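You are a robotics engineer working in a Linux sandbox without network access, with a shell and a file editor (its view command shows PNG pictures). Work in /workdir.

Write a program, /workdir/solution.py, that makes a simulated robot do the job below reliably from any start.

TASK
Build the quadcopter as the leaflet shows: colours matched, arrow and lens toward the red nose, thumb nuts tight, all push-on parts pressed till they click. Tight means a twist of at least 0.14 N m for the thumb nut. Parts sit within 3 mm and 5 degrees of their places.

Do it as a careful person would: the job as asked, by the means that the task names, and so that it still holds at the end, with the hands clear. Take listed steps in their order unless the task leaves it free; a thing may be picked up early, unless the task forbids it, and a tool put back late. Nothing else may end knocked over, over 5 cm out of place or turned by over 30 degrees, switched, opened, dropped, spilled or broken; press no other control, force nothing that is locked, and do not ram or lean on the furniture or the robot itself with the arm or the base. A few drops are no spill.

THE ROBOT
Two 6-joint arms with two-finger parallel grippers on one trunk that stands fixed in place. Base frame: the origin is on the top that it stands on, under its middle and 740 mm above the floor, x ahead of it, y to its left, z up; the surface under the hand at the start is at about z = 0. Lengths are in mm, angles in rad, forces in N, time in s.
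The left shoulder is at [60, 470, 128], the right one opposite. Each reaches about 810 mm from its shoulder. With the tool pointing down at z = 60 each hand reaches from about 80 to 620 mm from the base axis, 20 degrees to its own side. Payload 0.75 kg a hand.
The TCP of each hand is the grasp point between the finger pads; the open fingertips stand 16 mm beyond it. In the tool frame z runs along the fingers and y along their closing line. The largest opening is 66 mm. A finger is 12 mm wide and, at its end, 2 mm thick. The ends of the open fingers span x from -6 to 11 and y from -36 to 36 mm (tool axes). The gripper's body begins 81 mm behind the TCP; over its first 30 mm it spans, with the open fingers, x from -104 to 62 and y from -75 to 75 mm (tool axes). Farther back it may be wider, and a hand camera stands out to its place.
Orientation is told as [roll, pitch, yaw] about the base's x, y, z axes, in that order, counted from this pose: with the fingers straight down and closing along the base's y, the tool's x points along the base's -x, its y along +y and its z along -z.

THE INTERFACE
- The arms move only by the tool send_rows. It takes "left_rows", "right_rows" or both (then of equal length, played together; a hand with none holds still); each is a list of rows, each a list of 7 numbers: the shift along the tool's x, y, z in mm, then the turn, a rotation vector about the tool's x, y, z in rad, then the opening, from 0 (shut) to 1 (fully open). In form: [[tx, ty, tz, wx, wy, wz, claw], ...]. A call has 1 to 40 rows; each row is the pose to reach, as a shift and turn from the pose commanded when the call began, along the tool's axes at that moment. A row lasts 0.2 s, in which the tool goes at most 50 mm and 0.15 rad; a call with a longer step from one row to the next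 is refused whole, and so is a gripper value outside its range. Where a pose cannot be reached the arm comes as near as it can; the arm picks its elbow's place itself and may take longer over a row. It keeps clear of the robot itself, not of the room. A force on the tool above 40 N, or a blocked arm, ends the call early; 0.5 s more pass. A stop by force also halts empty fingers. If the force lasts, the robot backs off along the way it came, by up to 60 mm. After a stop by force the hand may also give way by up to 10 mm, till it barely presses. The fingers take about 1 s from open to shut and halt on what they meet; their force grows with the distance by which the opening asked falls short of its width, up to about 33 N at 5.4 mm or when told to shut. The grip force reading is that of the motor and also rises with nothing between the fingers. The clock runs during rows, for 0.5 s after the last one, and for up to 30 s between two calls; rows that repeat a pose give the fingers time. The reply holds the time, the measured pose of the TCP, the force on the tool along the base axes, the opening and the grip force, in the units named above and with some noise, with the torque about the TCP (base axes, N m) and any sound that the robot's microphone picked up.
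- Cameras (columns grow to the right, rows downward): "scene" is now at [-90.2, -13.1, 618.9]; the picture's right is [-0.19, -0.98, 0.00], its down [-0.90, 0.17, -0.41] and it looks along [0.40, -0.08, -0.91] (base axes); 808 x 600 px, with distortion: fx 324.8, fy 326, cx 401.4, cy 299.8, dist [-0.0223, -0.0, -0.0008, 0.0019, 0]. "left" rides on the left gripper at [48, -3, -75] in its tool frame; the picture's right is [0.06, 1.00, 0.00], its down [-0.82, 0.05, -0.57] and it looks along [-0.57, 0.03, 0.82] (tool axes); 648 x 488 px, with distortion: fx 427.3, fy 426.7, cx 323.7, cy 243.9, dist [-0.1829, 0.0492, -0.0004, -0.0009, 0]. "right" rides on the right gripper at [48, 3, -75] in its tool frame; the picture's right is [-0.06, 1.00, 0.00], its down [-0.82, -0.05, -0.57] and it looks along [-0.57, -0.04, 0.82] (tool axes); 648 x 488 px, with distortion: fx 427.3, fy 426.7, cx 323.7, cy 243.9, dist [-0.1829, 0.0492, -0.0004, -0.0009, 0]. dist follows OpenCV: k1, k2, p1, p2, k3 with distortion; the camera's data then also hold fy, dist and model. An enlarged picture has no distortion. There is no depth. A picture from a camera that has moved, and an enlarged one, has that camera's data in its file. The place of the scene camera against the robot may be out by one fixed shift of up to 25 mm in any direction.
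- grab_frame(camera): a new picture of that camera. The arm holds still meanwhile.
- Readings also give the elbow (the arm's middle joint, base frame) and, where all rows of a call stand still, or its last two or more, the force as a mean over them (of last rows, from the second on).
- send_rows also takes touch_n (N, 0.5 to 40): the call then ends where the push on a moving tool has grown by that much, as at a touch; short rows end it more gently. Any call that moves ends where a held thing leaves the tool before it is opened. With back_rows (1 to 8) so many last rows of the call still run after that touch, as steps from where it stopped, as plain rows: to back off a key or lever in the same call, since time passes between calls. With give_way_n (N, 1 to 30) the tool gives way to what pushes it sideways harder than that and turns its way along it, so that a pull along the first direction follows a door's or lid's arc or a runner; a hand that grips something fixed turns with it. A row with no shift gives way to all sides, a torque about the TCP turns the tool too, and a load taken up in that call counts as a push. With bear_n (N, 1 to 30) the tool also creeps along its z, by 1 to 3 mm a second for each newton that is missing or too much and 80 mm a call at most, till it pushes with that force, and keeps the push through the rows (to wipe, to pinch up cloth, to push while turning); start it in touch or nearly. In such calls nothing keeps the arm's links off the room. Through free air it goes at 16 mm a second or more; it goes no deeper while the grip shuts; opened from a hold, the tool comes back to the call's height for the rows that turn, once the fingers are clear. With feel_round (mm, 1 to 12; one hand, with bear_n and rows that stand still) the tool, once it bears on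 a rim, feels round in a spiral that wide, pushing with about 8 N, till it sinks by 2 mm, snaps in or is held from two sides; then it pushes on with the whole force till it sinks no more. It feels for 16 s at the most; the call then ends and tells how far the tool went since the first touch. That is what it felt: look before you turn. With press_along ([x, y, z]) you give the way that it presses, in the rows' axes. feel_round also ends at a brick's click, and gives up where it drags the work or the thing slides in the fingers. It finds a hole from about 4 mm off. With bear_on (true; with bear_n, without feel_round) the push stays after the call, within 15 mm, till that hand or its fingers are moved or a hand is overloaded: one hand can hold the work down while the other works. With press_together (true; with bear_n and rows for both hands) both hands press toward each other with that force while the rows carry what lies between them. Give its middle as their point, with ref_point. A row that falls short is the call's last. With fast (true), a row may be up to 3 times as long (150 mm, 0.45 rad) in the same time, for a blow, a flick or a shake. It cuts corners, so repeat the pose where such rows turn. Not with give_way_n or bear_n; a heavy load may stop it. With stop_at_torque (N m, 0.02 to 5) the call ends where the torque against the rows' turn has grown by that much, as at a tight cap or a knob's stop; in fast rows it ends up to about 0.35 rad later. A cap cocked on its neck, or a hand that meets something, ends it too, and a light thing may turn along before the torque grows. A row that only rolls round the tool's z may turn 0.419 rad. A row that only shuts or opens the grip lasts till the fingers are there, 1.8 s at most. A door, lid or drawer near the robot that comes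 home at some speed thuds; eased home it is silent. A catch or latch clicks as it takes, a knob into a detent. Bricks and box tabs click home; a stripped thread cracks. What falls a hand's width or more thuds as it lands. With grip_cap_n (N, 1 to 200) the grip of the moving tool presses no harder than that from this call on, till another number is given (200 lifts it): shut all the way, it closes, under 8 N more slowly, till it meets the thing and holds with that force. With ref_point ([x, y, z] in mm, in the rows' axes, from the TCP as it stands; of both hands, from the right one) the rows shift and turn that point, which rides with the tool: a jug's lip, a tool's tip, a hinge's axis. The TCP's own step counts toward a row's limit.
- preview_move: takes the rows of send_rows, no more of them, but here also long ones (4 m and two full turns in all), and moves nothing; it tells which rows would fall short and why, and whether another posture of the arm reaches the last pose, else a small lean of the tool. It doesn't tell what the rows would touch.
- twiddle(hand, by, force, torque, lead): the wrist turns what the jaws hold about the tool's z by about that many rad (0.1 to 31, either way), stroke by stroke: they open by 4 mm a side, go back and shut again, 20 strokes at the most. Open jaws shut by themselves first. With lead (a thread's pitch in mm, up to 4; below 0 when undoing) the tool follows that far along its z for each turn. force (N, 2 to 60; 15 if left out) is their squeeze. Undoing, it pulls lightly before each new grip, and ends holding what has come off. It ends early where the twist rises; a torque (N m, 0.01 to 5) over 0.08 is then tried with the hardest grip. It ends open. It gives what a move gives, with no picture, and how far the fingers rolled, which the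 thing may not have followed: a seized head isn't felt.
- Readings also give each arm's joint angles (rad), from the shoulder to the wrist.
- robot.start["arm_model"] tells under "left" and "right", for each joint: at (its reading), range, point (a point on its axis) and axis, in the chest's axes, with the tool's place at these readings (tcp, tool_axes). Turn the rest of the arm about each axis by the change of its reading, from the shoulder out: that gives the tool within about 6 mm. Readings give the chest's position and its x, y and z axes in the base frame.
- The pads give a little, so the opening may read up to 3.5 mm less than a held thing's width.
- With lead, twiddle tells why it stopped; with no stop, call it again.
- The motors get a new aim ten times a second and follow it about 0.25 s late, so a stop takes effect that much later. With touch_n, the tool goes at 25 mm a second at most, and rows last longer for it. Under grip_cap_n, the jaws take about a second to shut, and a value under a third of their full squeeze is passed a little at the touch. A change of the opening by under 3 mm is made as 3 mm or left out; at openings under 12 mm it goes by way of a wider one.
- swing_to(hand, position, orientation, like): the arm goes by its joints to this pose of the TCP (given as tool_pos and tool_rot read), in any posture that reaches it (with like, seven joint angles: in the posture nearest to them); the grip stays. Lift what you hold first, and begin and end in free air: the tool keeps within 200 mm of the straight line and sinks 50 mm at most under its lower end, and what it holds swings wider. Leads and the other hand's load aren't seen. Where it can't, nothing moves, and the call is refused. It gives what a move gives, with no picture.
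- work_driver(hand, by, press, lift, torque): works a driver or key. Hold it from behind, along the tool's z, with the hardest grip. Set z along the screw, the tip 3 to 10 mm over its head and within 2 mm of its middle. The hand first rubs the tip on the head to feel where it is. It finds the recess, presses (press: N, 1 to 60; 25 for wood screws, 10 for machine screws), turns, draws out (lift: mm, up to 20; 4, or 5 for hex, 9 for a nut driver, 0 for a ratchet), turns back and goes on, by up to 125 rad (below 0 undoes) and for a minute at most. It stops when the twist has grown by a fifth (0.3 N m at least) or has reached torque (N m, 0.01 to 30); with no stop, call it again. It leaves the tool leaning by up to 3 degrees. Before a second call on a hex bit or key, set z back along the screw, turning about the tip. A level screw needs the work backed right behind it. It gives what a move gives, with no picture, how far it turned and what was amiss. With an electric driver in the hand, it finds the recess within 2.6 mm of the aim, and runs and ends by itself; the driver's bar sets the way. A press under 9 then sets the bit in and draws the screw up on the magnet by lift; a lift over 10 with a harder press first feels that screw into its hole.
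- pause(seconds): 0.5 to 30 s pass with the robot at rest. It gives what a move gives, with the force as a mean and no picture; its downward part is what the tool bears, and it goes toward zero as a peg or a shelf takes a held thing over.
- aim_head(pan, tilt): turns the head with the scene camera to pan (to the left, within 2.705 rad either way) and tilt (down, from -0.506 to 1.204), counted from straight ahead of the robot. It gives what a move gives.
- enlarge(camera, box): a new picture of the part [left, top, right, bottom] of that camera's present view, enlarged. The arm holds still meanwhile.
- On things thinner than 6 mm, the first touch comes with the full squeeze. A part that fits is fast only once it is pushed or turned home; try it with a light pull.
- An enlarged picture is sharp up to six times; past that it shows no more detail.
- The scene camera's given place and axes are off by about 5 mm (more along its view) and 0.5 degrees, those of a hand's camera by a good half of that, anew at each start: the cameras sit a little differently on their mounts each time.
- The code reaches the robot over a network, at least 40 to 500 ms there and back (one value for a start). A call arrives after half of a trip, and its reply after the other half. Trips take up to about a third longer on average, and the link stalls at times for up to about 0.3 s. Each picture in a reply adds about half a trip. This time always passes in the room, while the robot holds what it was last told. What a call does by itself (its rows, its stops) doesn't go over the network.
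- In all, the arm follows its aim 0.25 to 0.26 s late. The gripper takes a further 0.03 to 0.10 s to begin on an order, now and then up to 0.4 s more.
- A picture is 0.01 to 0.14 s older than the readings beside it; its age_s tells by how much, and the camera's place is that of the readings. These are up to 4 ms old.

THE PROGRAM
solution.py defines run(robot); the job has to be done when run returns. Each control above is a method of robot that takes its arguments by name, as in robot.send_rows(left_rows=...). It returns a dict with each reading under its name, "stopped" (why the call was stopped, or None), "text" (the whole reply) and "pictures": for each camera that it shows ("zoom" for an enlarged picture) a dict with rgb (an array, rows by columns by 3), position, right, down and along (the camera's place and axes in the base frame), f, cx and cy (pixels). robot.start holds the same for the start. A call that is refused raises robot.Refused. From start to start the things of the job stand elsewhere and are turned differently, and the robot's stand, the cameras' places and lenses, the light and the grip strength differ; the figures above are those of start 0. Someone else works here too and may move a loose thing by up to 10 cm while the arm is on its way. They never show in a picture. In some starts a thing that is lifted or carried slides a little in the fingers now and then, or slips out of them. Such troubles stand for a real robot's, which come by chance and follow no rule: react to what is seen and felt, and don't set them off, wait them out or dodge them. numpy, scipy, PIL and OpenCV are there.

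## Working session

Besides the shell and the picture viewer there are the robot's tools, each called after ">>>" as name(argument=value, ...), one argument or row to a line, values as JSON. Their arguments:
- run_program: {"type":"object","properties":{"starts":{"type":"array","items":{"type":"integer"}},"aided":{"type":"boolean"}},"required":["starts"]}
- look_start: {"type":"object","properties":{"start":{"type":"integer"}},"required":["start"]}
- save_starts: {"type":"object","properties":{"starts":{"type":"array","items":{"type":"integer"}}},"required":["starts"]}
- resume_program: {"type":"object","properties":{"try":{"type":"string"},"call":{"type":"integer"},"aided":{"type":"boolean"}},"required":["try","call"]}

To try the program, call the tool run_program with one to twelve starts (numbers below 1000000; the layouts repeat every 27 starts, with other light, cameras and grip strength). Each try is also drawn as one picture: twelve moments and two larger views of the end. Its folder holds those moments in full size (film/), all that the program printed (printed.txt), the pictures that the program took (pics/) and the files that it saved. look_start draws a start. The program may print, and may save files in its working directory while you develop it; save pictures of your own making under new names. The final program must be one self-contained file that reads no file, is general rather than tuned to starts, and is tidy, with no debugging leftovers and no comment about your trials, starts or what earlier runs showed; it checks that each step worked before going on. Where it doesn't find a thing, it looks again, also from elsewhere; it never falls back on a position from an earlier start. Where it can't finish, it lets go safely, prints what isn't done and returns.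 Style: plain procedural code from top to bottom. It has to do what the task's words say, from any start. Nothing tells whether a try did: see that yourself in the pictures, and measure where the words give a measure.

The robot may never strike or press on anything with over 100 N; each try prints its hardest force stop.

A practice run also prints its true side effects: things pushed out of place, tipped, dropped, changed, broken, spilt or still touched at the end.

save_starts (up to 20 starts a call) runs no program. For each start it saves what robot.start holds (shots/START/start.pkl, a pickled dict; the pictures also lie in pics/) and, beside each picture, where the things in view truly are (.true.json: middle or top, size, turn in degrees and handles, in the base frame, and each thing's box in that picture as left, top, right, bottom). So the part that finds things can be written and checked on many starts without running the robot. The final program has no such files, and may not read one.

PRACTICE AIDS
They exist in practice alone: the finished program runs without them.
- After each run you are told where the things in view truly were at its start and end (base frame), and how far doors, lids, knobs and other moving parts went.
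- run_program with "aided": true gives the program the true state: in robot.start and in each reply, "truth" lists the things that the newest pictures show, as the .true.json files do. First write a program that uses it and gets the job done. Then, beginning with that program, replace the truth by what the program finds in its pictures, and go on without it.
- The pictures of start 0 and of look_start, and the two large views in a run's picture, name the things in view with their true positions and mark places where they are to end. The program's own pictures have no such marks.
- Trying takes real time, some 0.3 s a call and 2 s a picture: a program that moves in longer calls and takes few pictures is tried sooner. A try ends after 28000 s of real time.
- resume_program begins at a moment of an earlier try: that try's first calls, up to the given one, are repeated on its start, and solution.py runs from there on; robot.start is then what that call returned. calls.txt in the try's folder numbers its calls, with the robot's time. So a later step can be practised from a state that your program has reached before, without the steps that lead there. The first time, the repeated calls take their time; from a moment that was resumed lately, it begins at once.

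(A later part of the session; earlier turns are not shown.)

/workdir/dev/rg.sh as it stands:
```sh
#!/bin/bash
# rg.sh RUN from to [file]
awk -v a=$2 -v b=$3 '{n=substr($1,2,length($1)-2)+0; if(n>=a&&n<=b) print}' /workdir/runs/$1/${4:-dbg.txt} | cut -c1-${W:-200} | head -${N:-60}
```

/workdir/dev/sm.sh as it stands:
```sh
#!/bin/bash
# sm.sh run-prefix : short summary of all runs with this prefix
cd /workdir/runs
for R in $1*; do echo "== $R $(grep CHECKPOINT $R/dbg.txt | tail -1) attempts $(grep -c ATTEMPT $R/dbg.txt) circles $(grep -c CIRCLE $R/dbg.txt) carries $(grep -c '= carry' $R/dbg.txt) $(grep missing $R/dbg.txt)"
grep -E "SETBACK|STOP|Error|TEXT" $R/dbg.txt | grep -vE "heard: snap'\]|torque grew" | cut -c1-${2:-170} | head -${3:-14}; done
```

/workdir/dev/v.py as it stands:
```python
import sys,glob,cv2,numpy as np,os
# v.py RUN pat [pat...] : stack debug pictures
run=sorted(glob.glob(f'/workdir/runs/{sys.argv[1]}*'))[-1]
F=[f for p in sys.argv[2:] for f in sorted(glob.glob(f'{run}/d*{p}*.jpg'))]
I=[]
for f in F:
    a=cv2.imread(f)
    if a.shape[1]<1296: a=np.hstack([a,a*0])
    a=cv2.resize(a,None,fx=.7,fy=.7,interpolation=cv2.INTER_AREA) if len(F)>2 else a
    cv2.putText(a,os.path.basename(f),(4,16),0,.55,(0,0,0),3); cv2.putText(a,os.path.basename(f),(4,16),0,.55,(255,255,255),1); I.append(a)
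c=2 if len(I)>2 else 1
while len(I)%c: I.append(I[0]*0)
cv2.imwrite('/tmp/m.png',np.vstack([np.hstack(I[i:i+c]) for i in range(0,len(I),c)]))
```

>>> run_program(
  starts=[61,62,63,64,65,66,67,68,69,70,71,72],
)

```text
start 61: the program ran to its end; ended at 2126 s after 1487 calls; force stops 0; side effects: none; picture: runs/052_start61/film.png
truly, at the start (base frame, mm): drone body middle [172.0, 27.0, 15.0], turned 16.0 degrees; motor arm middle [223.0, 246.0, 19.0], turned 63.0 degrees; motor arm middle [250.0, 392.0, 19.0], turned 115.0 degrees; motor arm middle [377.0, 233.0, 19.0], turned 80.0 degrees; motor arm middle [320.0, 399.0, 19.0], turned 99.0 degrees; top deck middle [492.0, 420.0, 7.0], turned 10.0 degrees; flight controller middle [314.0, 143.0, 7.0], turned 159.0 degrees; canopy middle [259.0, -237.0, 12.0], turned -15.0 degrees; battery pack middle [116.0, -178.0, 13.0], turned 101.0 degrees; drone camera middle [457.0, -122.0, 11.0], turned -75.0 degrees; antenna middle [456.0, 231.0, 8.0], turned -147.0 degrees; propeller middle [272.0, 6.0, 9.0], turned 100.0 degrees; propeller middle [645.0, -300.0, 9.0], turned 146.0 degrees; propeller middle [243.0, -348.0, 9.0], turned 21.0 degrees; propeller middle [381.0, -319.0, 9.0], turned -34.0 degrees; thumb nut middle [353.0, -10.0, 7.0], turned 145.0 degrees
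truly, at the end (base frame, mm): drone body middle [238.0, 27.0, 15.0], turned 175.0 degrees; motor arm middle [298.0, 63.0, 22.0], turned 41.0 degrees; motor arm middle [287.0, -53.0, 22.0], turned -52.0 degrees; motor arm middle [174.0, -41.0, 22.0], turned -141.0 degrees; motor arm middle [184.0, 72.0, 22.0], turned 129.0 degrees; top deck middle [234.0, -8.0, 24.0], turned 175.0 degrees; canopy middle [236.0, 10.0, 33.0], turned -5.0 degrees; battery pack middle [232.0, -40.0, 34.0], turned 175.0 degrees; drone camera middle [241.0, 60.0, 32.0], turned 175.0 degrees; antenna middle [228.0, -75.0, 44.0], turned 114.0 degrees; propeller middle [152.0, -60.0, 45.0], turned -141.0 degrees; propeller middle [304.0, -76.0, 45.0], turned 38.0 degrees; propeller middle [320.0, 82.0, 45.0], turned -108.0 degrees; propeller middle [166.0, 94.0, 45.0], turned 131.0 degrees; thumb nut middle [267.0, -27.0, 27.0], turned 0.0 degrees; thumb nut middle [273.0, 41.0, 27.0], turned 179.0 degrees
nut: the nut is not where it was
nut: the nut is not where it was
The quadcopter is built.

start 62: the program ran to its end; ended at 2347 s after 1399 calls; force stops 0; side effects: none; picture: runs/052_start62/film.png
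truly, at the start (base frame, mm): drone body middle [189.0, 25.0, 15.0], turned -93.0 degrees; motor arm middle [177.0, 257.0, 19.0], turned 84.0 degrees; motor arm middle [199.0, 407.0, 19.0], turned 98.0 degrees; motor arm middle [455.0, 222.0, 19.0], turned 50.0 degrees; motor arm middle [269.0, 420.0, 19.0], turned 99.0 degrees; top deck middle [525.0, 410.0, 7.0], turned -6.0 degrees; flight controller middle [474.0, 112.0, 7.0], turned -173.0 degrees; canopy middle [465.0, -127.0, 12.0], turned 131.0 degrees; battery pack middle [425.0, -448.0, 13.0], turned 92.0 degrees; drone camera middle [279.0, -310.0, 11.0], turned 38.0 degrees; antenna middle [258.0, 155.0, 8.0], turned -2.0 degrees; propeller middle [425.0, -37.0, 9.0], turned 130.0 degrees; propeller middle [215.0, -125.0, 9.0], turned 128.0 degrees; propeller middle [309.0, -218.0, 9.0], turned 119.0 degrees; propeller middle [398.0, -322.0, 9.0], turned -50.0 degrees; thumb nut middle [587.0, -278.0, 7.0], turned 103.0 degrees
truly, at the end (base frame, mm): drone body middle [183.0, 7.0, 15.0], turned -90.0 degrees; motor arm middle [257.0, -51.0, 22.0], turned -45.0 degrees; motor arm middle [257.0, 65.0, 22.0], turned 48.0 degrees; motor arm middle [144.0, 65.0, 22.0], turned 133.0 degrees; motor arm middle [142.0, -49.0, 22.0], turned -137.0 degrees; top deck middle [218.0, 7.0, 24.0], turned -90.0 degrees; canopy middle [200.0, 7.0, 33.0], turned 0.0 degrees; battery pack middle [250.0, 7.0, 34.0], turned -91.0 degrees; drone camera middle [150.0, 7.0, 32.0], turned -90.0 degrees; antenna middle [285.0, 7.0, 44.0], turned -31.0 degrees; propeller middle [124.0, 86.0, 45.0], turned 164.0 degrees; propeller middle [121.0, -69.0, 45.0], turned -16.0 degrees; propeller middle [277.0, -72.0, 45.0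], turned -46.0 degrees; propeller middle [276.0, 87.0, 45.0], turned -132.0 degrees; thumb nut middle [166.0, 41.0, 27.0], turned 61.0 degrees; thumb nut middle [166.0, -27.0, 27.0], turned -48.0 degrees
The quadcopter is built.

start 63: the program ran to its end; ended at 2156 s after 1417 calls; force stops 0; side effects: none; picture: runs/052_start63/film.png
truly, at the start (base frame, mm): drone body middle [332.0, 91.0, 15.0], turned -95.0 degrees; motor arm middle [183.0, 265.0, 19.0], turned 109.0 degrees; motor arm middle [217.0, 373.0, 19.0], turned 87.0 degrees; motor arm middle [316.0, 237.0, 19.0], turned 104.0 degrees; motor arm middle [290.0, 393.0, 19.0], turned 85.0 degrees; top deck middle [424.0, 288.0, 7.0], turned -161.0 degrees; flight controller middle [373.0, -32.0, 7.0], turned 170.0 degrees; canopy middle [519.0, -396.0, 12.0], turned -75.0 degrees; battery pack middle [346.0, -321.0, 13.0], turned 126.0 degrees; drone camera middle [305.0, -104.0, 11.0], turned -120.0 degrees; antenna middle [107.0, 79.0, 8.0], turned -144.0 degrees; propeller middle [213.0, -282.0, 9.0], turned 80.0 degrees; propeller middle [427.0, -115.0, 9.0], turned -101.0 degrees; propeller middle [283.0, -422.0, 9.0], turned 77.0 degrees; propeller middle [493.0, -244.0, 9.0], turned -95.0 degrees; thumb nut middle [469.0, 96.0, 7.0], turned 38.0 degrees
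truly, at the end (base frame, mm): drone body middle [215.0, 21.0, 15.0], turned -179.0 degrees; motor arm middle [272.0, 63.0, 22.0], turned 46.0 degrees; motor arm middle [273.0, -52.0, 22.0], turned -45.0 degrees; motor arm middle [159.0, -53.0, 22.0], turned -135.0 degrees; motor arm middle [157.0, 59.0, 22.0], turned 137.0 degrees; top deck middle [215.0, -14.0, 24.0], turned -179.0 degrees; canopy middle [215.0, 4.0, 33.0], turned 1.0 degrees; battery pack middle [216.0, -46.0, 34.0], turned -179.0 degrees; drone camera middle [215.0, 54.0, 32.0], turned 180.0 degrees; antenna middle [216.0, -81.0, 44.0], turned -102.0 degrees; propeller middle [139.0, -74.0, 45.0], turned -135.0 degrees; propeller middle [293.0, -73.0, 45.0], turned 135.0 degrees; propeller middle [292.0, 84.0, 45.0], turned -134.0 degrees; propeller middle [136.0, 79.0, 45.0], turned 108.0 degrees; thumb nut middle [181.0, 37.0, 27.0], turned 155.0 degrees; thumb nut middle [248.0, 39.0, 27.0], turned 62.0 degrees
The quadcopter is built.

start 64: the program ran to its end; ended at 2065 s after 1537 calls; force stops 0; side effects: none; picture: runs/052_start64/film.png
truly, at the start (base frame, mm): drone body middle [294.0, -59.0, 15.0], turned -9.0 degrees; motor arm middle [222.0, 131.0, 19.0], turned 109.0 degrees; motor arm middle [228.0, 254.0, 19.0], turned 115.0 degrees; motor arm middle [399.0, 94.0, 19.0], turned 101.0 degrees; motor arm middle [319.0, 315.0, 19.0], turned 110.0 degrees; top deck middle [455.0, 350.0, 7.0], turned -151.0 degrees; flight controller middle [48.0, -228.0, 7.0], turned 27.0 degrees; canopy middle [349.0, -578.0, 12.0], turned 22.0 degrees; battery pack middle [445.0, -190.0, 13.0], turned 7.0 degrees; drone camera middle [132.0, -312.0, 11.0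], turned 47.0 degrees; propeller middle [414.0, -86.0, 9.0], turned -155.0 degrees; propeller middle [485.0, -339.0, 9.0], turned -107.0 degrees; propeller middle [504.0, 46.0, 9.0], turned -89.0 degrees; propeller middle [219.0, -470.0, 9.0], turned 143.0 degrees; thumb nut middle [288.0, -258.0, 7.0], turned 178.0 degrees; thumb nut middle [157.0, 55.0, 7.0], turned -2.0 degrees
truly, at the end (base frame, mm): drone body middle [243.0, -27.0, 15.0], turned 101.0 degrees; motor arm middle [160.0, 15.0, 22.0], turned 146.0 degrees; motor arm middle [180.0, -95.0, 22.0], turned -127.0 degrees; motor arm middle [293.0, -76.0, 22.0], turned -36.0 degrees; motor arm middle [272.0, 36.0, 22.0], turned 54.0 degrees; top deck middle [209.0, -33.0, 24.0], turned 100.0 degrees; canopy middle [226.0, -30.0, 33.0], turned 10.0 degrees; battery pack middle [177.0, -38.0, 34.0], turned -80.0 degrees; drone camera middle [276.0, -21.0, 32.0], turned 100.0 degrees; antenna middle [142.0, -44.0, 44.0], turned -140.0 degrees; propeller middle [136.0, 31.0, 45.0], turned -33.0 degrees; propeller middle [162.0, -118.0, 45.0], turned -127.0 degrees; propeller middle [316.0, -94.0, 45.0], turned -65.0 degrees; propeller middle [289.0, 60.0, 45.0], turned 24.0 degrees; thumb nut middle [266.0, -57.0, 27.0], turned 46.0 degrees
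nut: the nut is not where it was
nut: the nut is not where it was
The quadcopter is built.

start 65: the program ran to its end; ended at 2273 s after 1501 calls; force stops 0; side effects: none; picture: runs/052_start65/film.png
truly, at the start (base frame, mm): drone body middle [330.0, 53.0, 15.0], turned -7.0 degrees; motor arm middle [252.0, 207.0, 19.0], turned 61.0 degrees; motor arm middle [261.0, 336.0, 19.0], turned 89.0 degrees; motor arm middle [321.0, 246.0, 19.0], turned 88.0 degrees; motor arm middle [308.0, 373.0, 19.0], turned 93.0 degrees; top deck middle [489.0, 295.0, 7.0], turned 94.0 degrees; flight controller middle [415.0, -396.0, 7.0], turned 18.0 degrees; canopy middle [326.0, -61.0, 12.0], turned -101.0 degrees; battery pack middle [408.0, -108.0, 13.0], turned -49.0 degrees; drone camera middle [217.0, -98.0, 11.0], turned -17.0 degrees; antenna middle [249.0, 508.0, 8.0], turned -33.0 degrees; propeller middle [288.0, -185.0, 9.0], turned 176.0 degrees; propeller middle [405.0, -287.0, 9.0], turned 45.0 degrees; propeller middle [547.0, -335.0, 9.0], turned -55.0 degrees; propeller middle [491.0, -453.0, 9.0], turned 61.0 degrees; thumb nut middle [202.0, 39.0, 7.0], turned 1.0 degrees
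truly, at the end (base frame, mm): drone body middle [247.0, -6.0, 15.0], turned 101.0 degrees; motor arm middle [163.0, 36.0, 22.0], turned 146.0 degrees; motor arm middle [275.0, 58.0, 22.0], turned 57.0 degrees; motor arm middle [298.0, -54.0, 22.0], turned -32.0 degrees; motor arm middle [184.0, -75.0, 22.0], turned -127.0 degrees; top deck middle [213.0, -13.0, 24.0], turned 101.0 degrees; canopy middle [231.0, -10.0, 33.0], turned -79.0 degrees; battery pack middle [182.0, -19.0, 34.0], turned -79.0 degrees; drone camera middle [280.0, 0.0, 32.0], turned 102.0 degrees; antenna middle [147.0, -26.0, 44.0], turned -159.0 degrees; propeller middle [139.0, 52.0, 45.0], turned 147.0 degrees; propeller middle [290.0, 82.0, 45.0], turned -154.0 degrees; propeller middle [323.0, -69.0, 45.0], turned 178.0 degrees; propeller middle [167.0, -98.0, 45.0], turned -66.0 degrees; thumb nut middle [257.0, 31.0, 27.0], turned 33.0 degrees; thumb nut middle [203.0, -49.0, 27.0], turned 85.0 degrees
The quadcopter is built.

start 66: the program ran to its end; ended at 1286 s after 916 calls; force stops 0; side effects: none; picture: runs/052_start66/film.png
truly, at the start (base frame, mm): drone body middle [298.0, -19.0, 15.0], turned -4.0 degrees; motor arm middle [231.0, 262.0, 19.0], turned 76.0 degrees; motor arm middle [261.0, 378.0, 19.0], turned 95.0 degrees; motor arm middle [342.0, 220.0, 19.0], turned 108.0 degrees; motor arm middle [348.0, 383.0, 19.0], turned 83.0 degrees; top deck middle [481.0, 304.0, 7.0], turned -84.0 degrees; flight controller middle [270.0, 177.0, 7.0], turned 121.0 degrees; canopy middle [450.0, -213.0, 12.0], turned -56.0 degrees; battery pack middle [158.0, -308.0, 13.0], turned 179.0 degrees; drone camera middle [281.0, -277.0, 11.0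], turned 120.0 degrees; antenna middle [297.0, 482.0, 8.0], turned 162.0 degrees; propeller middle [418.0, 14.0, 9.0], turned -106.0 degrees; propeller middle [415.0, -367.0, 9.0], turned 177.0 degrees; propeller middle [321.0, -147.0, 9.0], turned -49.0 degrees; propeller middle [510.0, -373.0, 9.0], turned 66.0 degrees; thumb nut middle [161.0, -365.0, 7.0], turned 23.0 degrees
truly, at the end (base frame, mm): drone body middle [211.0, 8.0, 15.0], turned -176.0 degrees; motor arm middle [265.0, 54.0, 22.0], turned 51.0 degrees; motor arm middle [272.0, -63.0, 22.0], turned -44.0 degrees; motor arm middle [159.0, -68.0, 22.0], turned -133.0 degrees; motor arm middle [152.0, 46.0, 22.0], turned 137.0 degrees; top deck middle [213.0, -27.0, 24.0], turned -176.0 degrees; flight controller middle [270.0, 177.0, 7.0], turned 121.0 degrees; canopy middle [450.0, -213.0, 12.0], turned -56.0 degrees; battery pack middle [158.0, -308.0, 13.0], turned 179.0 degrees; drone camera middle [281.0, -277.0, 11.0], turned 120.0 degrees; antenna middle [297.0, 482.0, 8.0], turned 162.0 degrees; propeller middle [418.0, 14.0, 9.0], turned -106.0 degrees; propeller middle [415.0, -367.0, 9.0], turned 177.0 degrees; propeller middle [189.0, -202.0, 9.0], turned 180.0 degrees; propeller middle [510.0, -373.0, 9.0], turned 66.0 degrees; thumb nut middle [241.0, 58.0, 10.0], turned -128.0 degrees
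arm: the orange arm does not sit right
nut: the nut does not sit right
nut: no way is found to move the nut
nut: no way is found to move the nut
nut: no way is found to move the nut
nut: no way is found to move the nut
nut: no way is found to move the nut
nut: no way is found to move the nut
nut: no way is found to move the nut
nut: no way is found to move the nut
Not done: nut, controller, canopy, battery, camera, antenna, propeller, propeller, propeller, propeller

start 67: the program ran to its end; ended at 2652 s after 1531 calls; force stops 0; side effects: none; picture: runs/052_start67/film.png
truly, at the start (base frame, mm): drone body middle [148.0, -54.0, 15.0], turned 143.0 degrees; motor arm middle [196.0, 131.0, 19.0], turned 76.0 degrees; motor arm middle [164.0, 293.0, 19.0], turned 99.0 degrees; motor arm middle [300.0, 155.0, 19.0], turned 86.0 degrees; motor arm middle [216.0, 247.0, 19.0], turned 88.0 degrees; top deck middle [438.0, 162.0, 7.0], turned 40.0 degrees; flight controller middle [430.0, 9.0, 7.0], turned 19.0 degrees; canopy middle [371.0, -164.0, 12.0], turned -56.0 degrees; battery pack middle [516.0, -478.0, 13.0], turned 41.0 degrees; drone camera middle [298.0, -397.0, 11.0], turned 116.0 degrees; antenna middle [313.0, 335.0, 8.0], turned -38.0 degrees; propeller middle [385.0, -282.0, 9.0], turned 7.0 degrees; propeller middle [407.0, -377.0, 9.0], turned 167.0 degrees; propeller middle [364.0, 2.0, 9.0], turned 111.0 degrees; propeller middle [227.0, -451.0, 9.0], turned 81.0 degrees; thumb nut middle [510.0, 6.0, 7.0], turned 20.0 degrees
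truly, at the end (base frame, mm): drone body middle [224.0, -50.0, 15.0], turned 4.0 degrees; motor arm middle [275.0, 29.0, 22.0], turned 51.0 degrees; motor arm middle [163.0, 21.0, 22.0], turned 137.0 degrees; motor arm middle [170.0, -93.0, 22.0], turned -132.0 degrees; motor arm middle [284.0, -84.0, 22.0], turned -38.0 degrees; top deck middle [222.0, -15.0, 24.0], turned 4.0 degrees; canopy middle [223.0, -32.0, 33.0], turned 4.0 degrees; battery pack middle [220.0, 18.0, 34.0], turned 3.0 degrees; drone camera middle [227.0, -83.0, 32.0], turned 3.0 degrees; antenna middle [217.0, 52.0, 44.0], turned 93.0 degrees; propeller middle [150.0, -114.0, 45.0], turned -42.0 degrees; propeller middle [307.0, -102.0, 45.0], turned -40.0 degrees; propeller middle [293.0, 52.0, 45.0], turned 50.0 degrees; propeller middle [142.0, 41.0, 45.0], turned -42.0 degrees; thumb nut middle [191.0, -69.0, 27.0], turned -127.0 degrees; thumb nut middle [254.0, 4.0, 27.0], turned 104.0 degrees
arm: the orange arm does not sit right
The quadcopter is built.

start 68: the program ran to its end; ended at 2445 s after 1460 calls; force stops 0; side effects: none; picture: runs/052_start68/film.png
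truly, at the start (base frame, mm): drone body middle [304.0, -41.0, 15.0], turned 10.0 degrees; motor arm middle [167.0, 207.0, 19.0], turned 99.0 degrees; motor arm middle [168.0, 342.0, 19.0], turned 53.0 degrees; motor arm middle [326.0, 216.0, 19.0], turned 117.0 degrees; motor arm middle [270.0, 377.0, 19.0], turned 88.0 degrees; top deck middle [389.0, 378.0, 7.0], turned -8.0 degrees; canopy middle [135.0, 31.0, 12.0], turned 179.0 degrees; battery pack middle [144.0, -222.0, 13.0], turned -87.0 degrees; drone camera middle [487.0, -179.0, 11.0], turned 125.0 degrees; antenna middle [281.0, 454.0, 8.0], turned 98.0 degrees; propeller middle [146.0, -87.0, 9.0], turned -113.0 degrees; propeller middle [272.0, -244.0, 9.0], turned 33.0 degrees; propeller middle [445.0, -5.0, 9.0], turned -141.0 degrees; propeller middle [647.0, -303.0, 9.0], turned 49.0 degrees; thumb nut middle [488.0, 151.0, 7.0], turned 155.0 degrees; thumb nut middle [402.0, -310.0, 7.0], turned -151.0 degrees
truly, at the end (base frame, mm): drone body middle [213.0, 31.0, 15.0], turned -179.0 degrees; motor arm middle [269.0, 73.0, 22.0], turned 47.0 degrees; motor arm middle [272.0, -42.0, 22.0], turned -43.0 degrees; motor arm middle [159.0, -45.0, 22.0], turned -132.0 degrees; motor arm middle [155.0, 69.0, 22.0], turned 137.0 degrees; top deck middle [213.0, -4.0, 24.0], turned -179.0 degrees; canopy middle [213.0, 13.0, 33.0], turned 91.0 degrees; battery pack middle [214.0, -37.0, 34.0], turned 1.0 degrees; drone camera middle [212.0, 64.0, 32.0], turned -178.0 degrees; antenna middle [214.0, -72.0, 44.0], turned 87.0 degrees; propeller middle [139.0, -67.0, 45.0], turned 139.0 degrees; propeller middle [133.0, 88.0, 45.0], turned 108.0 degrees; propeller middle [289.0, 94.0, 45.0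], turned -103.0 degrees; propeller middle [293.0, -62.0, 45.0], turned -14.0 degrees; thumb nut middle [178.0, 47.0, 27.0], turned -91.0 degrees; thumb nut middle [246.0, 48.0, 27.0], turned 113.0 degrees
The quadcopter is built.

start 69: the program ran to its end; ended at 2230 s after 1521 calls; force stops 0; side effects: none; picture: runs/052_start69/film.png
truly, at the start (base frame, mm): drone body middle [131.0, -94.0, 15.0], turned -109.0 degrees; motor arm middle [202.0, 263.0, 19.0], turned 126.0 degrees; motor arm middle [220.0, 380.0, 19.0], turned 71.0 degrees; motor arm middle [293.0, 241.0, 19.0], turned 101.0 degrees; motor arm middle [295.0, 400.0, 19.0], turned 86.0 degrees; top deck middle [460.0, 355.0, 7.0], turned -168.0 degrees; flight controller middle [256.0, 51.0, 7.0], turned 178.0 degrees; canopy middle [415.0, -113.0, 12.0], turned -41.0 degrees; battery pack middle [184.0, 13.0, 13.0], turned 128.0 degrees; drone camera middle [268.0, -105.0, 11.0], turned 64.0 degrees; antenna middle [130.0, 59.0, 8.0], turned 102.0 degrees; propeller middle [402.0, 1.0, 9.0], turned -180.0 degrees; propeller middle [322.0, -500.0, 9.0], turned -165.0 degrees; propeller middle [337.0, 116.0, 9.0], turned 30.0 degrees; propeller middle [262.0, -442.0, 9.0], turned -163.0 degrees; thumb nut middle [296.0, -205.0, 7.0], turned -8.0 degrees
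truly, at the end (base frame, mm): drone body middle [223.0, 32.0, 15.0], turned -177.0 degrees; motor arm middle [278.0, 75.0, 22.0], turned 47.0 degrees; motor arm middle [283.0, -40.0, 22.0], turned -44.0 degrees; motor arm middle [170.0, -45.0, 22.0], turned -131.0 degrees; motor arm middle [164.0, 69.0, 22.0], turned 138.0 degrees; top deck middle [225.0, -3.0, 24.0], turned -177.0 degrees; canopy middle [224.0, 15.0, 33.0], turned 4.0 degrees; battery pack middle [227.0, -35.0, 34.0], turned -176.0 degrees; drone camera middle [221.0, 65.0, 32.0], turned -176.0 degrees; antenna middle [229.0, -70.0, 44.0], turned -105.0 degrees; propeller middle [298.0, 96.0, 45.0], turned -102.0 degrees; propeller middle [142.0, 89.0, 45.0], turned 138.0 degrees; propeller middle [151.0, -67.0, 45.0], turned 48.0 degrees; propeller middle [304.0, -60.0, 45.0], turned 137.0 degrees; thumb nut middle [260.0, -17.0, 27.0], turned -63.0 degrees; thumb nut middle [256.0, 51.0, 27.0], turned -65.0 degrees
arm: the battery is not where it was
arm: the battery is not where it was
The quadcopter is built.

start 70: the program ran to its end; ended at 2212 s after 1457 calls; force stops 0; side effects: none; picture: runs/052_start70/film.png
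truly, at the start (base frame, mm): drone body middle [404.0, 0.0, 15.0], turned 164.0 degrees; motor arm middle [259.0, 138.0, 19.0], turned 82.0 degrees; motor arm middle [373.0, 276.0, 19.0], turned 90.0 degrees; motor arm middle [362.0, 160.0, 19.0], turned 68.0 degrees; motor arm middle [280.0, 291.0, 19.0], turned 66.0 degrees; top deck middle [510.0, 255.0, 7.0], turned 145.0 degrees; flight controller middle [199.0, -347.0, 7.0], turned 68.0 degrees; canopy middle [80.0, -128.0, 12.0], turned -146.0 degrees; battery pack middle [284.0, -2.0, 13.0], turned 172.0 degrees; drone camera middle [186.0, -207.0, 11.0], turned 15.0 degrees; propeller middle [331.0, -383.0, 9.0], turned -150.0 degrees; propeller middle [373.0, -196.0, 9.0], turned 161.0 degrees; propeller middle [490.0, -312.0, 9.0], turned -73.0 degrees; propeller middle [614.0, -347.0, 9.0], turned -25.0 degrees; thumb nut middle [365.0, -143.0, 7.0], turned 73.0 degrees; thumb nut middle [543.0, -417.0, 7.0], turned 91.0 degrees
truly, at the end (base frame, mm): drone body middle [246.0, -15.0, 15.0], turned 97.0 degrees; motor arm middle [294.0, -67.0, 22.0], turned -36.0 degrees; motor arm middle [278.0, 46.0, 22.0], turned 53.0 degrees; motor arm middle [165.0, 32.0, 22.0], turned 143.0 degrees; motor arm middle [178.0, -79.0, 22.0], turned -131.0 degrees; top deck middle [211.0, -19.0, 24.0], turned 97.0 degrees; canopy middle [229.0, -17.0, 33.0], turned -174.0 degrees; battery pack middle [179.0, -23.0, 34.0], turned 97.0 degrees; drone camera middle [279.0, -11.0, 32.0], turned 96.0 degrees; antenna middle [144.0, -27.0, 44.0], turned -170.0 degrees; propeller middle [142.0, 49.0, 45.0], turned -66.0 degrees; propeller middle [295.0, 70.0, 45.0], turned -66.0 degrees; propeller middle [317.0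, -84.0, 45.0], turned 143.0 degrees; propeller middle [159.0, -101.0, 45.0], turned 169.0 degrees
The quadcopter is built.

start 71: the program ran to its end; ended at 2154 s after 1588 calls; force stops 0; side effects: none; picture: runs/052_start71/film.png
truly, at the start (base frame, mm): drone body middle [439.0, 195.0, 15.0], turned -105.0 degrees; motor arm middle [166.0, 174.0, 19.0], turned 116.0 degrees; motor arm middle [217.0, 384.0, 19.0], turned 113.0 degrees; motor arm middle [282.0, 244.0, 19.0], turned 107.0 degrees; motor arm middle [359.0, 335.0, 19.0], turned 87.0 degrees; top deck middle [480.0, 370.0, 7.0], turned 54.0 degrees; flight controller middle [308.0, 50.0, 7.0], turned -35.0 degrees; canopy middle [241.0, -155.0, 12.0], turned -42.0 degrees; battery pack middle [352.0, -322.0, 13.0], turned -118.0 degrees; drone camera middle [433.0, -464.0, 11.0], turned 156.0 degrees; antenna middle [266.0, 125.0, 8.0], turned 13.0 degrees; propeller middle [226.0, -262.0, 9.0], turned 62.0 degrees; propeller middle [151.0, -98.0, 9.0], turned 132.0 degrees; propeller middle [387.0, -95.0, 9.0], turned 178.0 degrees; propeller middle [353.0, -57.0, 9.0], turned 6.0 degrees; thumb nut middle [435.0, 28.0, 7.0], turned 11.0 degrees
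truly, at the end (base frame, mm): drone body middle [258.0, -36.0, 15.0], turned 97.0 degrees; motor arm middle [178.0, 12.0, 22.0], turned 139.0 degrees; motor arm middle [191.0, -101.0, 22.0], turned -130.0 degrees; motor arm middle [306.0, -87.0, 22.0], turned -35.0 degrees; motor arm middle [290.0, 27.0, 22.0], turned 55.0 degrees; top deck middle [223.0, -40.0, 24.0], turned 97.0 degrees; canopy middle [241.0, -38.0, 33.0], turned 7.0 degrees; battery pack middle [191.0, -44.0, 34.0], turned 97.0 degrees; drone camera middle [291.0, -32.0, 32.0], turned 97.0 degrees; antenna middle [156.0, -48.0, 44.0], turned -116.0 degrees; propeller middle [156.0, 31.0, 45.0], turned -40.0 degrees; propeller middle [307.0, 51.0, 45.0], turned 55.0 degrees; propeller middle [330.0, -103.0, 45.0], turned 144.0 degrees; propeller middle [172.0, -123.0, 45.0], turned -70.0 degrees; thumb nut middle [212.0, -76.0, 27.0], turned -75.0 degrees; thumb nut middle [279.0, -68.0, 27.0], turned 124.0 degrees
The quadcopter is built.

start 72: the program ran to its end; ended at 1932 s after 1405 calls; force stops 0; side effects: none; picture: runs/052_start72/film.png
truly, at the start (base frame, mm): drone body middle [251.0, -58.0, 15.0], turned 179.0 degrees; motor arm middle [182.0, 233.0, 19.0], turned 115.0 degrees; motor arm middle [236.0, 381.0, 19.0], turned 119.0 degrees; motor arm middle [385.0, 176.0, 19.0], turned 60.0 degrees; motor arm middle [340.0, 334.0, 19.0], turned 72.0 degrees; top deck middle [374.0, 502.0, 7.0], turned 158.0 degrees; flight controller middle [377.0, -94.0, 7.0], turned 152.0 degrees; canopy middle [154.0, -97.0, 12.0], turned 53.0 degrees; battery pack middle [230.0, -213.0, 13.0], turned -179.0 degrees; drone camera middle [304.0, -302.0,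 11.0], turned 34.0 degrees; propeller middle [457.0, -187.0, 9.0], turned 32.0 degrees; propeller middle [408.0, -378.0, 9.0], turned 108.0 degrees; propeller middle [604.0, -229.0, 9.0], turned -37.0 degrees; propeller middle [447.0, -249.0, 9.0], turned 2.0 degrees; thumb nut middle [346.0, 80.0, 7.0], turned -60.0 degrees; thumb nut middle [407.0, -7.0, 7.0], turned -166.0 degrees
truly, at the end (base frame, mm): drone body middle [209.0, 46.0, 15.0], turned -162.0 degrees; motor arm middle [180.0, -43.0, 22.0], turned -114.0 degrees; motor arm middle [286.0, -8.0, 22.0], turned -29.0 degrees; motor arm middle [250.0, 103.0, 22.0], turned 66.0 degrees; motor arm middle [142.0, 64.0, 22.0], turned 155.0 degrees; top deck middle [220.0, 12.0, 24.0], turned -162.0 degrees; canopy middle [215.0, 29.0, 33.0], turned -71.0 degrees; battery pack middle [230.0, -19.0, 34.0], turned 19.0 degrees; antenna middle [241.0, -52.0, 44.0], turned -25.0 degrees; propeller middle [168.0, -69.0, 45.0], turned 6.0 degrees; propeller middle [261.0, 129.0, 45.0], turned 66.0 degrees; propeller middle [311.0, -22.0, 45.0], turned -89.0 degrees; thumb nut middle [172.0, 51.0, 27.0], turned 80.0 degrees; thumb nut middle [236.0, 72.0, 27.0], turned -130.0 degrees; thumb nut middle [193.0, -13.0, 27.0], turned -109.0 degrees; thumb nut middle [258.0, 8.0, 27.0], turned 143.0 degrees
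The quadcopter is built.
```

```bash
cd /workdir/dev; ./sm.sh 052 150 5 | sed 's/CHECKPOINT//'; grep -n "SETBACK nut" ../runs/052_start66/dbg.txt | head -2
```

```text
== 052_start61 [1486]  propeller3 cpu 79 real 1611 attempts 22 circles 8 carries 5 [30] missing []
[615] SETBACK nut 2 the nut is not where it was
[622] SETBACK nut 2 the nut is not where it was
== 052_start62 [1398]  propeller3 cpu 73 real 1666 attempts 18 circles 1 carries 4 [30] missing []
== 052_start63 [1415]  propeller3 cpu 71 real 1561 attempts 19 circles 3 carries 5 [29] missing []
== 052_start64 [1536]  propeller3 cpu 77 real 1595 attempts 20 circles 4 carries 5 [30] missing []
[503] SETBACK nut 1 the nut is not where it was
[904] SETBACK nut 3 the nut is not where it was
== 052_start65 [1500]  propeller3 cpu 76 real 1644 attempts 19 circles 4 carries 5 [29] missing []
== 052_start66 [914]  setback cpu 48 real 1035 attempts 11 circles 3 carries 4 [30] missing []
[298] SETBACK arm 3 the orange arm does not sit right
[907] SETBACK nut 3 the nut does not sit right
[914] SETBACK nut 3 no way is found to move the nut
[914] SETBACK nut 3 no way is found to move the nut
[914] SETBACK nut 3 no way is found to move the nut
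== 052_start67 [1530]  propeller3 cpu 75 real 1828 attempts 25 circles 11 carries 5 [28] missing []
[426] SETBACK arm 3 the orange arm does not sit right
== 052_start68 [1458]  propeller3 cpu 73 real 1685 attempts 22 circles 7 carries 5 [30] missing []
== 052_start69 [1520]  propeller3 cpu 79 real 1611 attempts 21 circles 6 carries 9 [29] missing []
[70] SETBACK arm 0 the battery is not where it was
[76] SETBACK arm 0 the battery is not where it was
== 052_start70 [1456]  propeller3 cpu 72 real 1559 attempts 18 circles 2 carries 4 [30] missing []
== 052_start71 [1587]  propeller3 cpu 81 real 1622 attempts 20 circles 5 carries 8 [29] missing []
== 052_start72 [1403]  propeller3 cpu 72 real 1461 attempts 20 circles 4 carries 6 [30] missing []
477:[907] SETBACK nut 3 the nut does not sit right
479:[914] SETBACK nut 3 no way is found to move the nut
```

```bash
cd /workdir/dev; ./rg.sh 052_start66 845 915 | cut -c1-190 | sed 's/  */ /g'; ls ../runs/052_start66/d0{8[5-9],9}*
```

```text
[846] grip nut q 0.66 1 change [-1.08 -0.01 0.76 -0.01 -2.78 -0.02] open 18.4
[856] match nut [(0.58, 4)]
[856] observe nut 0.63 [-0.58 -0.46 -0.93 -0.33 0.2 3.6 ]
[856] ===== fetch nut 3 1.7 right lean 0.0 [ 268.34 -340.31 6.51]
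[859] match nut [(0.52, 4)]
[859] observe nut 0.61 [ 0.4 0.09 0.6 0.03 -0.2 -0.01]
[863] observe nut 0.61 [ 0.6 -0.42 -0.09 0.68 -0.79 0.77]
[866] closed 18.8 33.2 [-0.04 0.75 0.45 0.1 -0.21 0.66]
[869] grip nut q 0.62 1 change [0.29 0.07 0.26 0.01 0.2 0.01] open 18.8
[871] grip nut q 0.6 1 change [-0.33 -0.11 0.49 0.03 -0.09 -0. ] open 18.4
[871] observe body 0.31 [-0.51 -0.69 -0.95 -1.41 -0.52 0.87]
[871] seat moved [-0.84 0.26 -0.47 -0.32 -0.11 0.57]
[875] grip nut q 0.61 1 change [-0.05 0.06 -0.09 -0.03 -0.56 -0.01] open 18.4
[875] observe body 0.27 [-0.16 -0.09 0.06 -1.08 -0.56 0.76]
[875] seat moved [-0.79 0.6 -0.18 -0.34 -0.17 0.65]
[880] at mouth [-0.53 -0.04 -0.7 -0.36 0.23 0.11]
[881] lower 7.9 [-0.07 0.86 8.91]
[882] lower 6.2 [-0.06 0.86 7.71]
[883] lower 4.5 [0.03 1.24 7.59]
[884] nudge [-0.26 1.96 6.89]
[885] CIRCLE [-3.42 2.95 6.58]
[886] lower 4.88 [-3.39 3.01 6.38]
[887] lower 3.18 [-3.46 3.21 6.2 ]
[888] nudge [-4.2 2.09 2.91]
[889] lower 1.21 [-4.23 1.66 2.99]
[890] lower -0.49 [-4.24 1.61 2.98]
[891] nudge [-4.52 2.41 2.01]
[892] lower 0.31 [-4.68 2.22 1.98]
[893] lower -1.39 [-4.47 2.4 1.87]
[894] nudge [-4.69 3.07 1. ]
[895] lower -0.7 [-4.93 2.39 0.58]
[896] lower -2.4 [-4.83 2.4 0.48]
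[897] nudge [-4.61 2.33 -2.22]
[898] lower -3.92 [-4.65 1.95 -2.11]
[898] ATTEMPT nut (0, 0) height -2.11
[900] twist 0.04 0.06 j6 2.85 tip z 2.91
[901] STROKE 0 twist 0.0 True height 4.5
[905] observe body 0.31 [-3.32 -8.82 -0.84 -0.36 -0.07 -2.27]
[905] drone turned -2.27 nut 0.22 [-0.3 -0.23 4.17]
[907] observe body 0.25 [ 0.24 0.14 0.13 -0.05 -0.34 0.04]
[907] CHECK nut False q 0.3 off seat [-0.45 -0.99 0.66 -1.73 3.37 -0.72]
[907] SETBACK nut 3 the nut does not sit right
[907] CHECKPOINT setback cpu 47 real 1029
[914] SETBACK nut 3 no way is found to move the nut
[914] CHECKPOINT setback cpu 47 real 1035
[914] SETBACK nut 3 no way is found to move the nut
[914] CHECKPOINT setback cpu 47 real 1035
[914] SETBACK nut 3 no way is found to move the nut
[914] CHECKPOINT setback cpu 48 real 1035
[914] SETBACK nut 3 no way is found to move the nut
[914] CHECKPOINT setback cpu 48 real 1035
[914] SETBACK nut 3 no way is found to move the nut
[914] CHECKPOINT setback cpu 48 real 1035
[914] SETBACK nut 3 no way is found to move the nut
[914] CHECKPOINT setback cpu 48 real 1035
[914] SETBACK nut 3 no way is found to move the nut
[914] CHECKPOINT setback cpu 48 real 1035
[914] SETBACK nut 3 no way is found to move the nut
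[914] CHECKPOINT setback cpu 48 real 1035
../runs/052_start66/d0856_down.jpg
../runs/052_start66/d0859_look1.jpg
../runs/052_start66/d0863_look2.jpg
../runs/052_start66/d0869_held.jpg
../runs/052_start66/d0871_seat.jpg
../runs/052_start66/d0875_seat.jpg
../runs/052_start66/d0905_nut.jpg
../runs/052_start66/d0907_check.jpg
../runs/052_start66/d0914_lookout.jpg
```

```bash
cd /workdir/dev; python v.py 052_start66 871 914; ./rg.sh 052_start66 876 905 moves.txt | cut -c1-200 | sed 's/  */ /g'
```

```text
[876] step_to steer r tip [244.49 41.41 43.54] dq [ 0. 4. -6. -2. 4. 7.] F [1.2, 1.7, 3.6] T [-0.2, 0.14, -0.04] open 18.4
[876] miss [-0.49 -0.37 0.4 ]
[877] step_to steer r tip [243.19 41.14 40.99] dq [ 0. -2. 5. 3. -6. -6.] F [2.5, 3.7, 2.4] T [-0.21, 0.01, 0.01] open 18.4
[877] miss [ 0.76 -0.45 0.53]
[878] step_to steer r tip [243.55 40.81 40.45] dq [ 2. -0. -4. -3. 5. -1.] F [0.7, -0.2, 2.5] T [-0.06, 0.12, 0.01] open 18.4
[878] miss [ 0.34 -0.34 -1.36]
[879] step_to steer r tip [243.76 41.15 36.57] dq [ 0. 4. -6. 1. 3. -3.] F [0.3, 1.6, 3.4] T [-0.19, 0.14, -0.01] open 18.4
[879] miss [ 0.14 -0.69 0.1 ]
[880] step_to steer r tip [243.38 40.46 35.97] dq [ 1. 4. -5. 1. 6. 0.] F [-5.3, -14.6, 0.2] T [0.2, -0.01, 0.02] open 18.4
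[880] miss [0.53 0.04 0.7 ]
[881] step_to lower r tip [243.83 41.34 35.28] dq [ 1. -0. -3. -0. -0. 0.] F [1.6, 3.7, 3.2] T [-0.21, 0.14, 0.01] open 18.4
[882] step_to lower r tip [243.84 41.34 34.07] dq [ 1. 1. -7. -0. 5. -0.] F [2.6, 7.9, 9.1] T [-0.23, 0.17, -0.02] open 18.4
[883] step_to lower r tip [243.91 41.69 33.96] dq [ 1. -4. -4. -2. 1. 1.] F [3.1, 10.0, 10.5] T [-0.22, 0.18, -0.02] open 18.4
[884] press lower r tip [243.6 42.38 33.26] dq [ 2. -12. 5. -2. -13. 5.] F [3.5, 9.6, 10.0] T [-0.18, 0.12, -0.02] open 18.4
[885] circle lower r tip [240.5 43.53 32.94] dq [ 7. -6. 7. -2. -6. 6.] F [-4.5, -11.2, 2.5] T [-0.19, 0.07, 0.0] open 18.4
[886] step_to lower r tip [240.53 43.57 32.75] dq [ 8. -2. -1. -1. -6. 7.] F [4.7, 15.9, 4.4] T [-0.23, 0.07, -0.03] open 18.4
[887] step_to lower r tip [240.46 43.74 32.56] dq [ 8. -4. -3. -0. -3. 7.] F [3.5, 12.5, 7.3] T [-0.24, 0.05, -0.01] open 18.0
[888] press lower r tip [239.72 42.63 29.28] dq [ 2. -10. 9. 1. -11. -2.] F [2.2, 7.4, 9.1] T [-0.24, 0.08, 0.01] open 18.0
[889] step_to lower r tip [239.71 42.26 29.36] dq [ 8. -8. 9. 0. -8. 2.] F [-4.8, -13.1, 0.0] T [0.2, -0.09, 0.0] open 18.0
[890] step_to lower r tip [239.71 42.23 29.35] dq [ 9. -8. 3. -1. -0. 4.] F [-5.1, -11.4, 3.0] T [-0.05, -0.03, 0.0] open 18.0
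[891] press lower r tip [239.43 43. 28.37] dq [ 2. -8. -1. 1. -8. 5.] F [2.7, 6.9, 10.2] T [-0.24, 0.14, -0.03] open 18.0
[892] step_to lower r tip [239.29 42.88 28.34] dq [ 9. -9. 10. -0. -11. 4.] F [-5.1, -12.9, 1.8] T [0.2, -0.11, 0.04] open 18.0
[893] step_to lower r tip [239.5 43.07 28.23] dq [ 9. -9. 5. -1. -5. 5.] F [-5.3, -12.0, 3.1] T [-0.04, -0.04, -0.01] open 18.0
[894] press lower r tip [239.29 43.72 27.37] dq [ 2. -7. -4. 2. -7. 1.] F [2.7, 9.3, 11.7] T [-0.2, 0.11, -0.03] open 18.0
[895] step_to lower r tip [239.07 43.12 26.94] dq [ 10. -7. 9. -0. -11. 2.] F [-6.0, -13.5, 0.9] T [0.24, -0.1, -0.02] open 18.0
[896] step_to lower r tip [239.17 43.12 26.84] dq [10. -9. 6. -0. -6. 2.] F [-5.3, -10.8, 1.7] T [-0.05, -0.04, -0.03] open 18.0
[897] press lower r tip [239.39 43.05 24.14] dq [ 1. -7. 2. -0. -12. 4.] F [4.5, 11.1, 10.3] T [-0.2, 0.16, -0.02] open 18.0
[898] step_to lower r tip [239.37 42.72 24.25] dq [ 9. -12. 16. 2. -15. 5.] F [-5.0, -13.9, 0.9] T [0.19, -0.1, 0.02] open 18.0
[899] press stroke r tip [239.25 42.87 24.08] dq [ 1. -16. -5. -0. -5. 2.] F [3.7, 8.5, 15.2] T [-0.23, 0.08, 0.03] open 18.0
[900] roll stroke r tip [240.79 44.38 23.91] dq [ -1. -16. -9. -0. -10. -4.] F [2.1, 3.3, 10.7] T [0.2, -0.16, 0.04] open 18.0
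[901] press screw_down r tip [240.76 44.59 23.99] dq [ 0. -11. -3. -2. -7. 5.] F [4.1, 11.3, 1.6] T [-0.25, -0.03, -0.01] open 18.0
[902] set_jaws screw_down r tip [240.43 44.62 23.72] dq [-0. -1. 2. 2. -2. 4.] F [2.6, 10.8, 0.9] T [-0.21, -0.02, 0.01] open 25.2
[903] sink screw_down r tip [239.91 44.03 34.09] dq [ 0. 2. 6. 1. -5. 5.] F [-1.0, -3.0, -4.4] T [0.2, -0.13, 0.01] open 25.2
[904] roll grip_nut_anew r tip [238.39 45.37 32.12] dq [ 3. 1. 7. -3. -8. 5.] F [4.1, 15.8, -2.0] T [0.0, 0.01, -0.02] open 32.0
```

View /tmp/m.png

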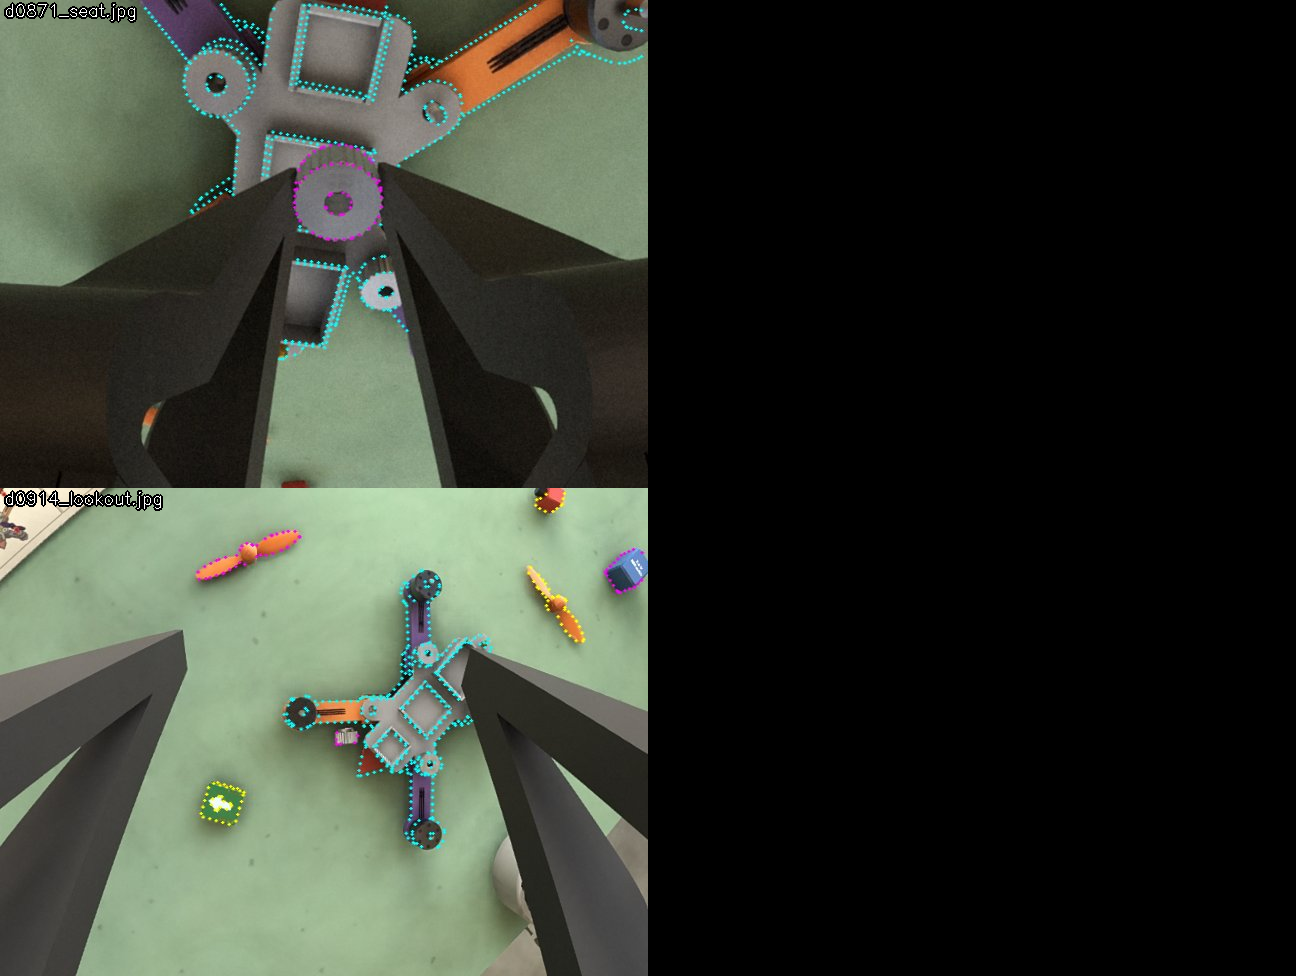

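```bash
cd /workdir/dev; python v.py 052_start66 875 905 907; ls ../runs/052_start66/s09* ../runs/052_start66/s08*; grep -h "ATTEMPT nut" ../runs/04[5-9]*/dbg.txt ../runs/052*/dbg.txt | awk '{print int($NF+100.5)-100}' | sort -n | uniq -c
```

```text
../runs/052_start66/s0907_unseated.pkl
      1 -2
     17 3
    115 4
     40 5
      1 6
      5 7
      7 8
      3 9ls: cannot access '../runs/052_start66/s08*': No such file or directory
```

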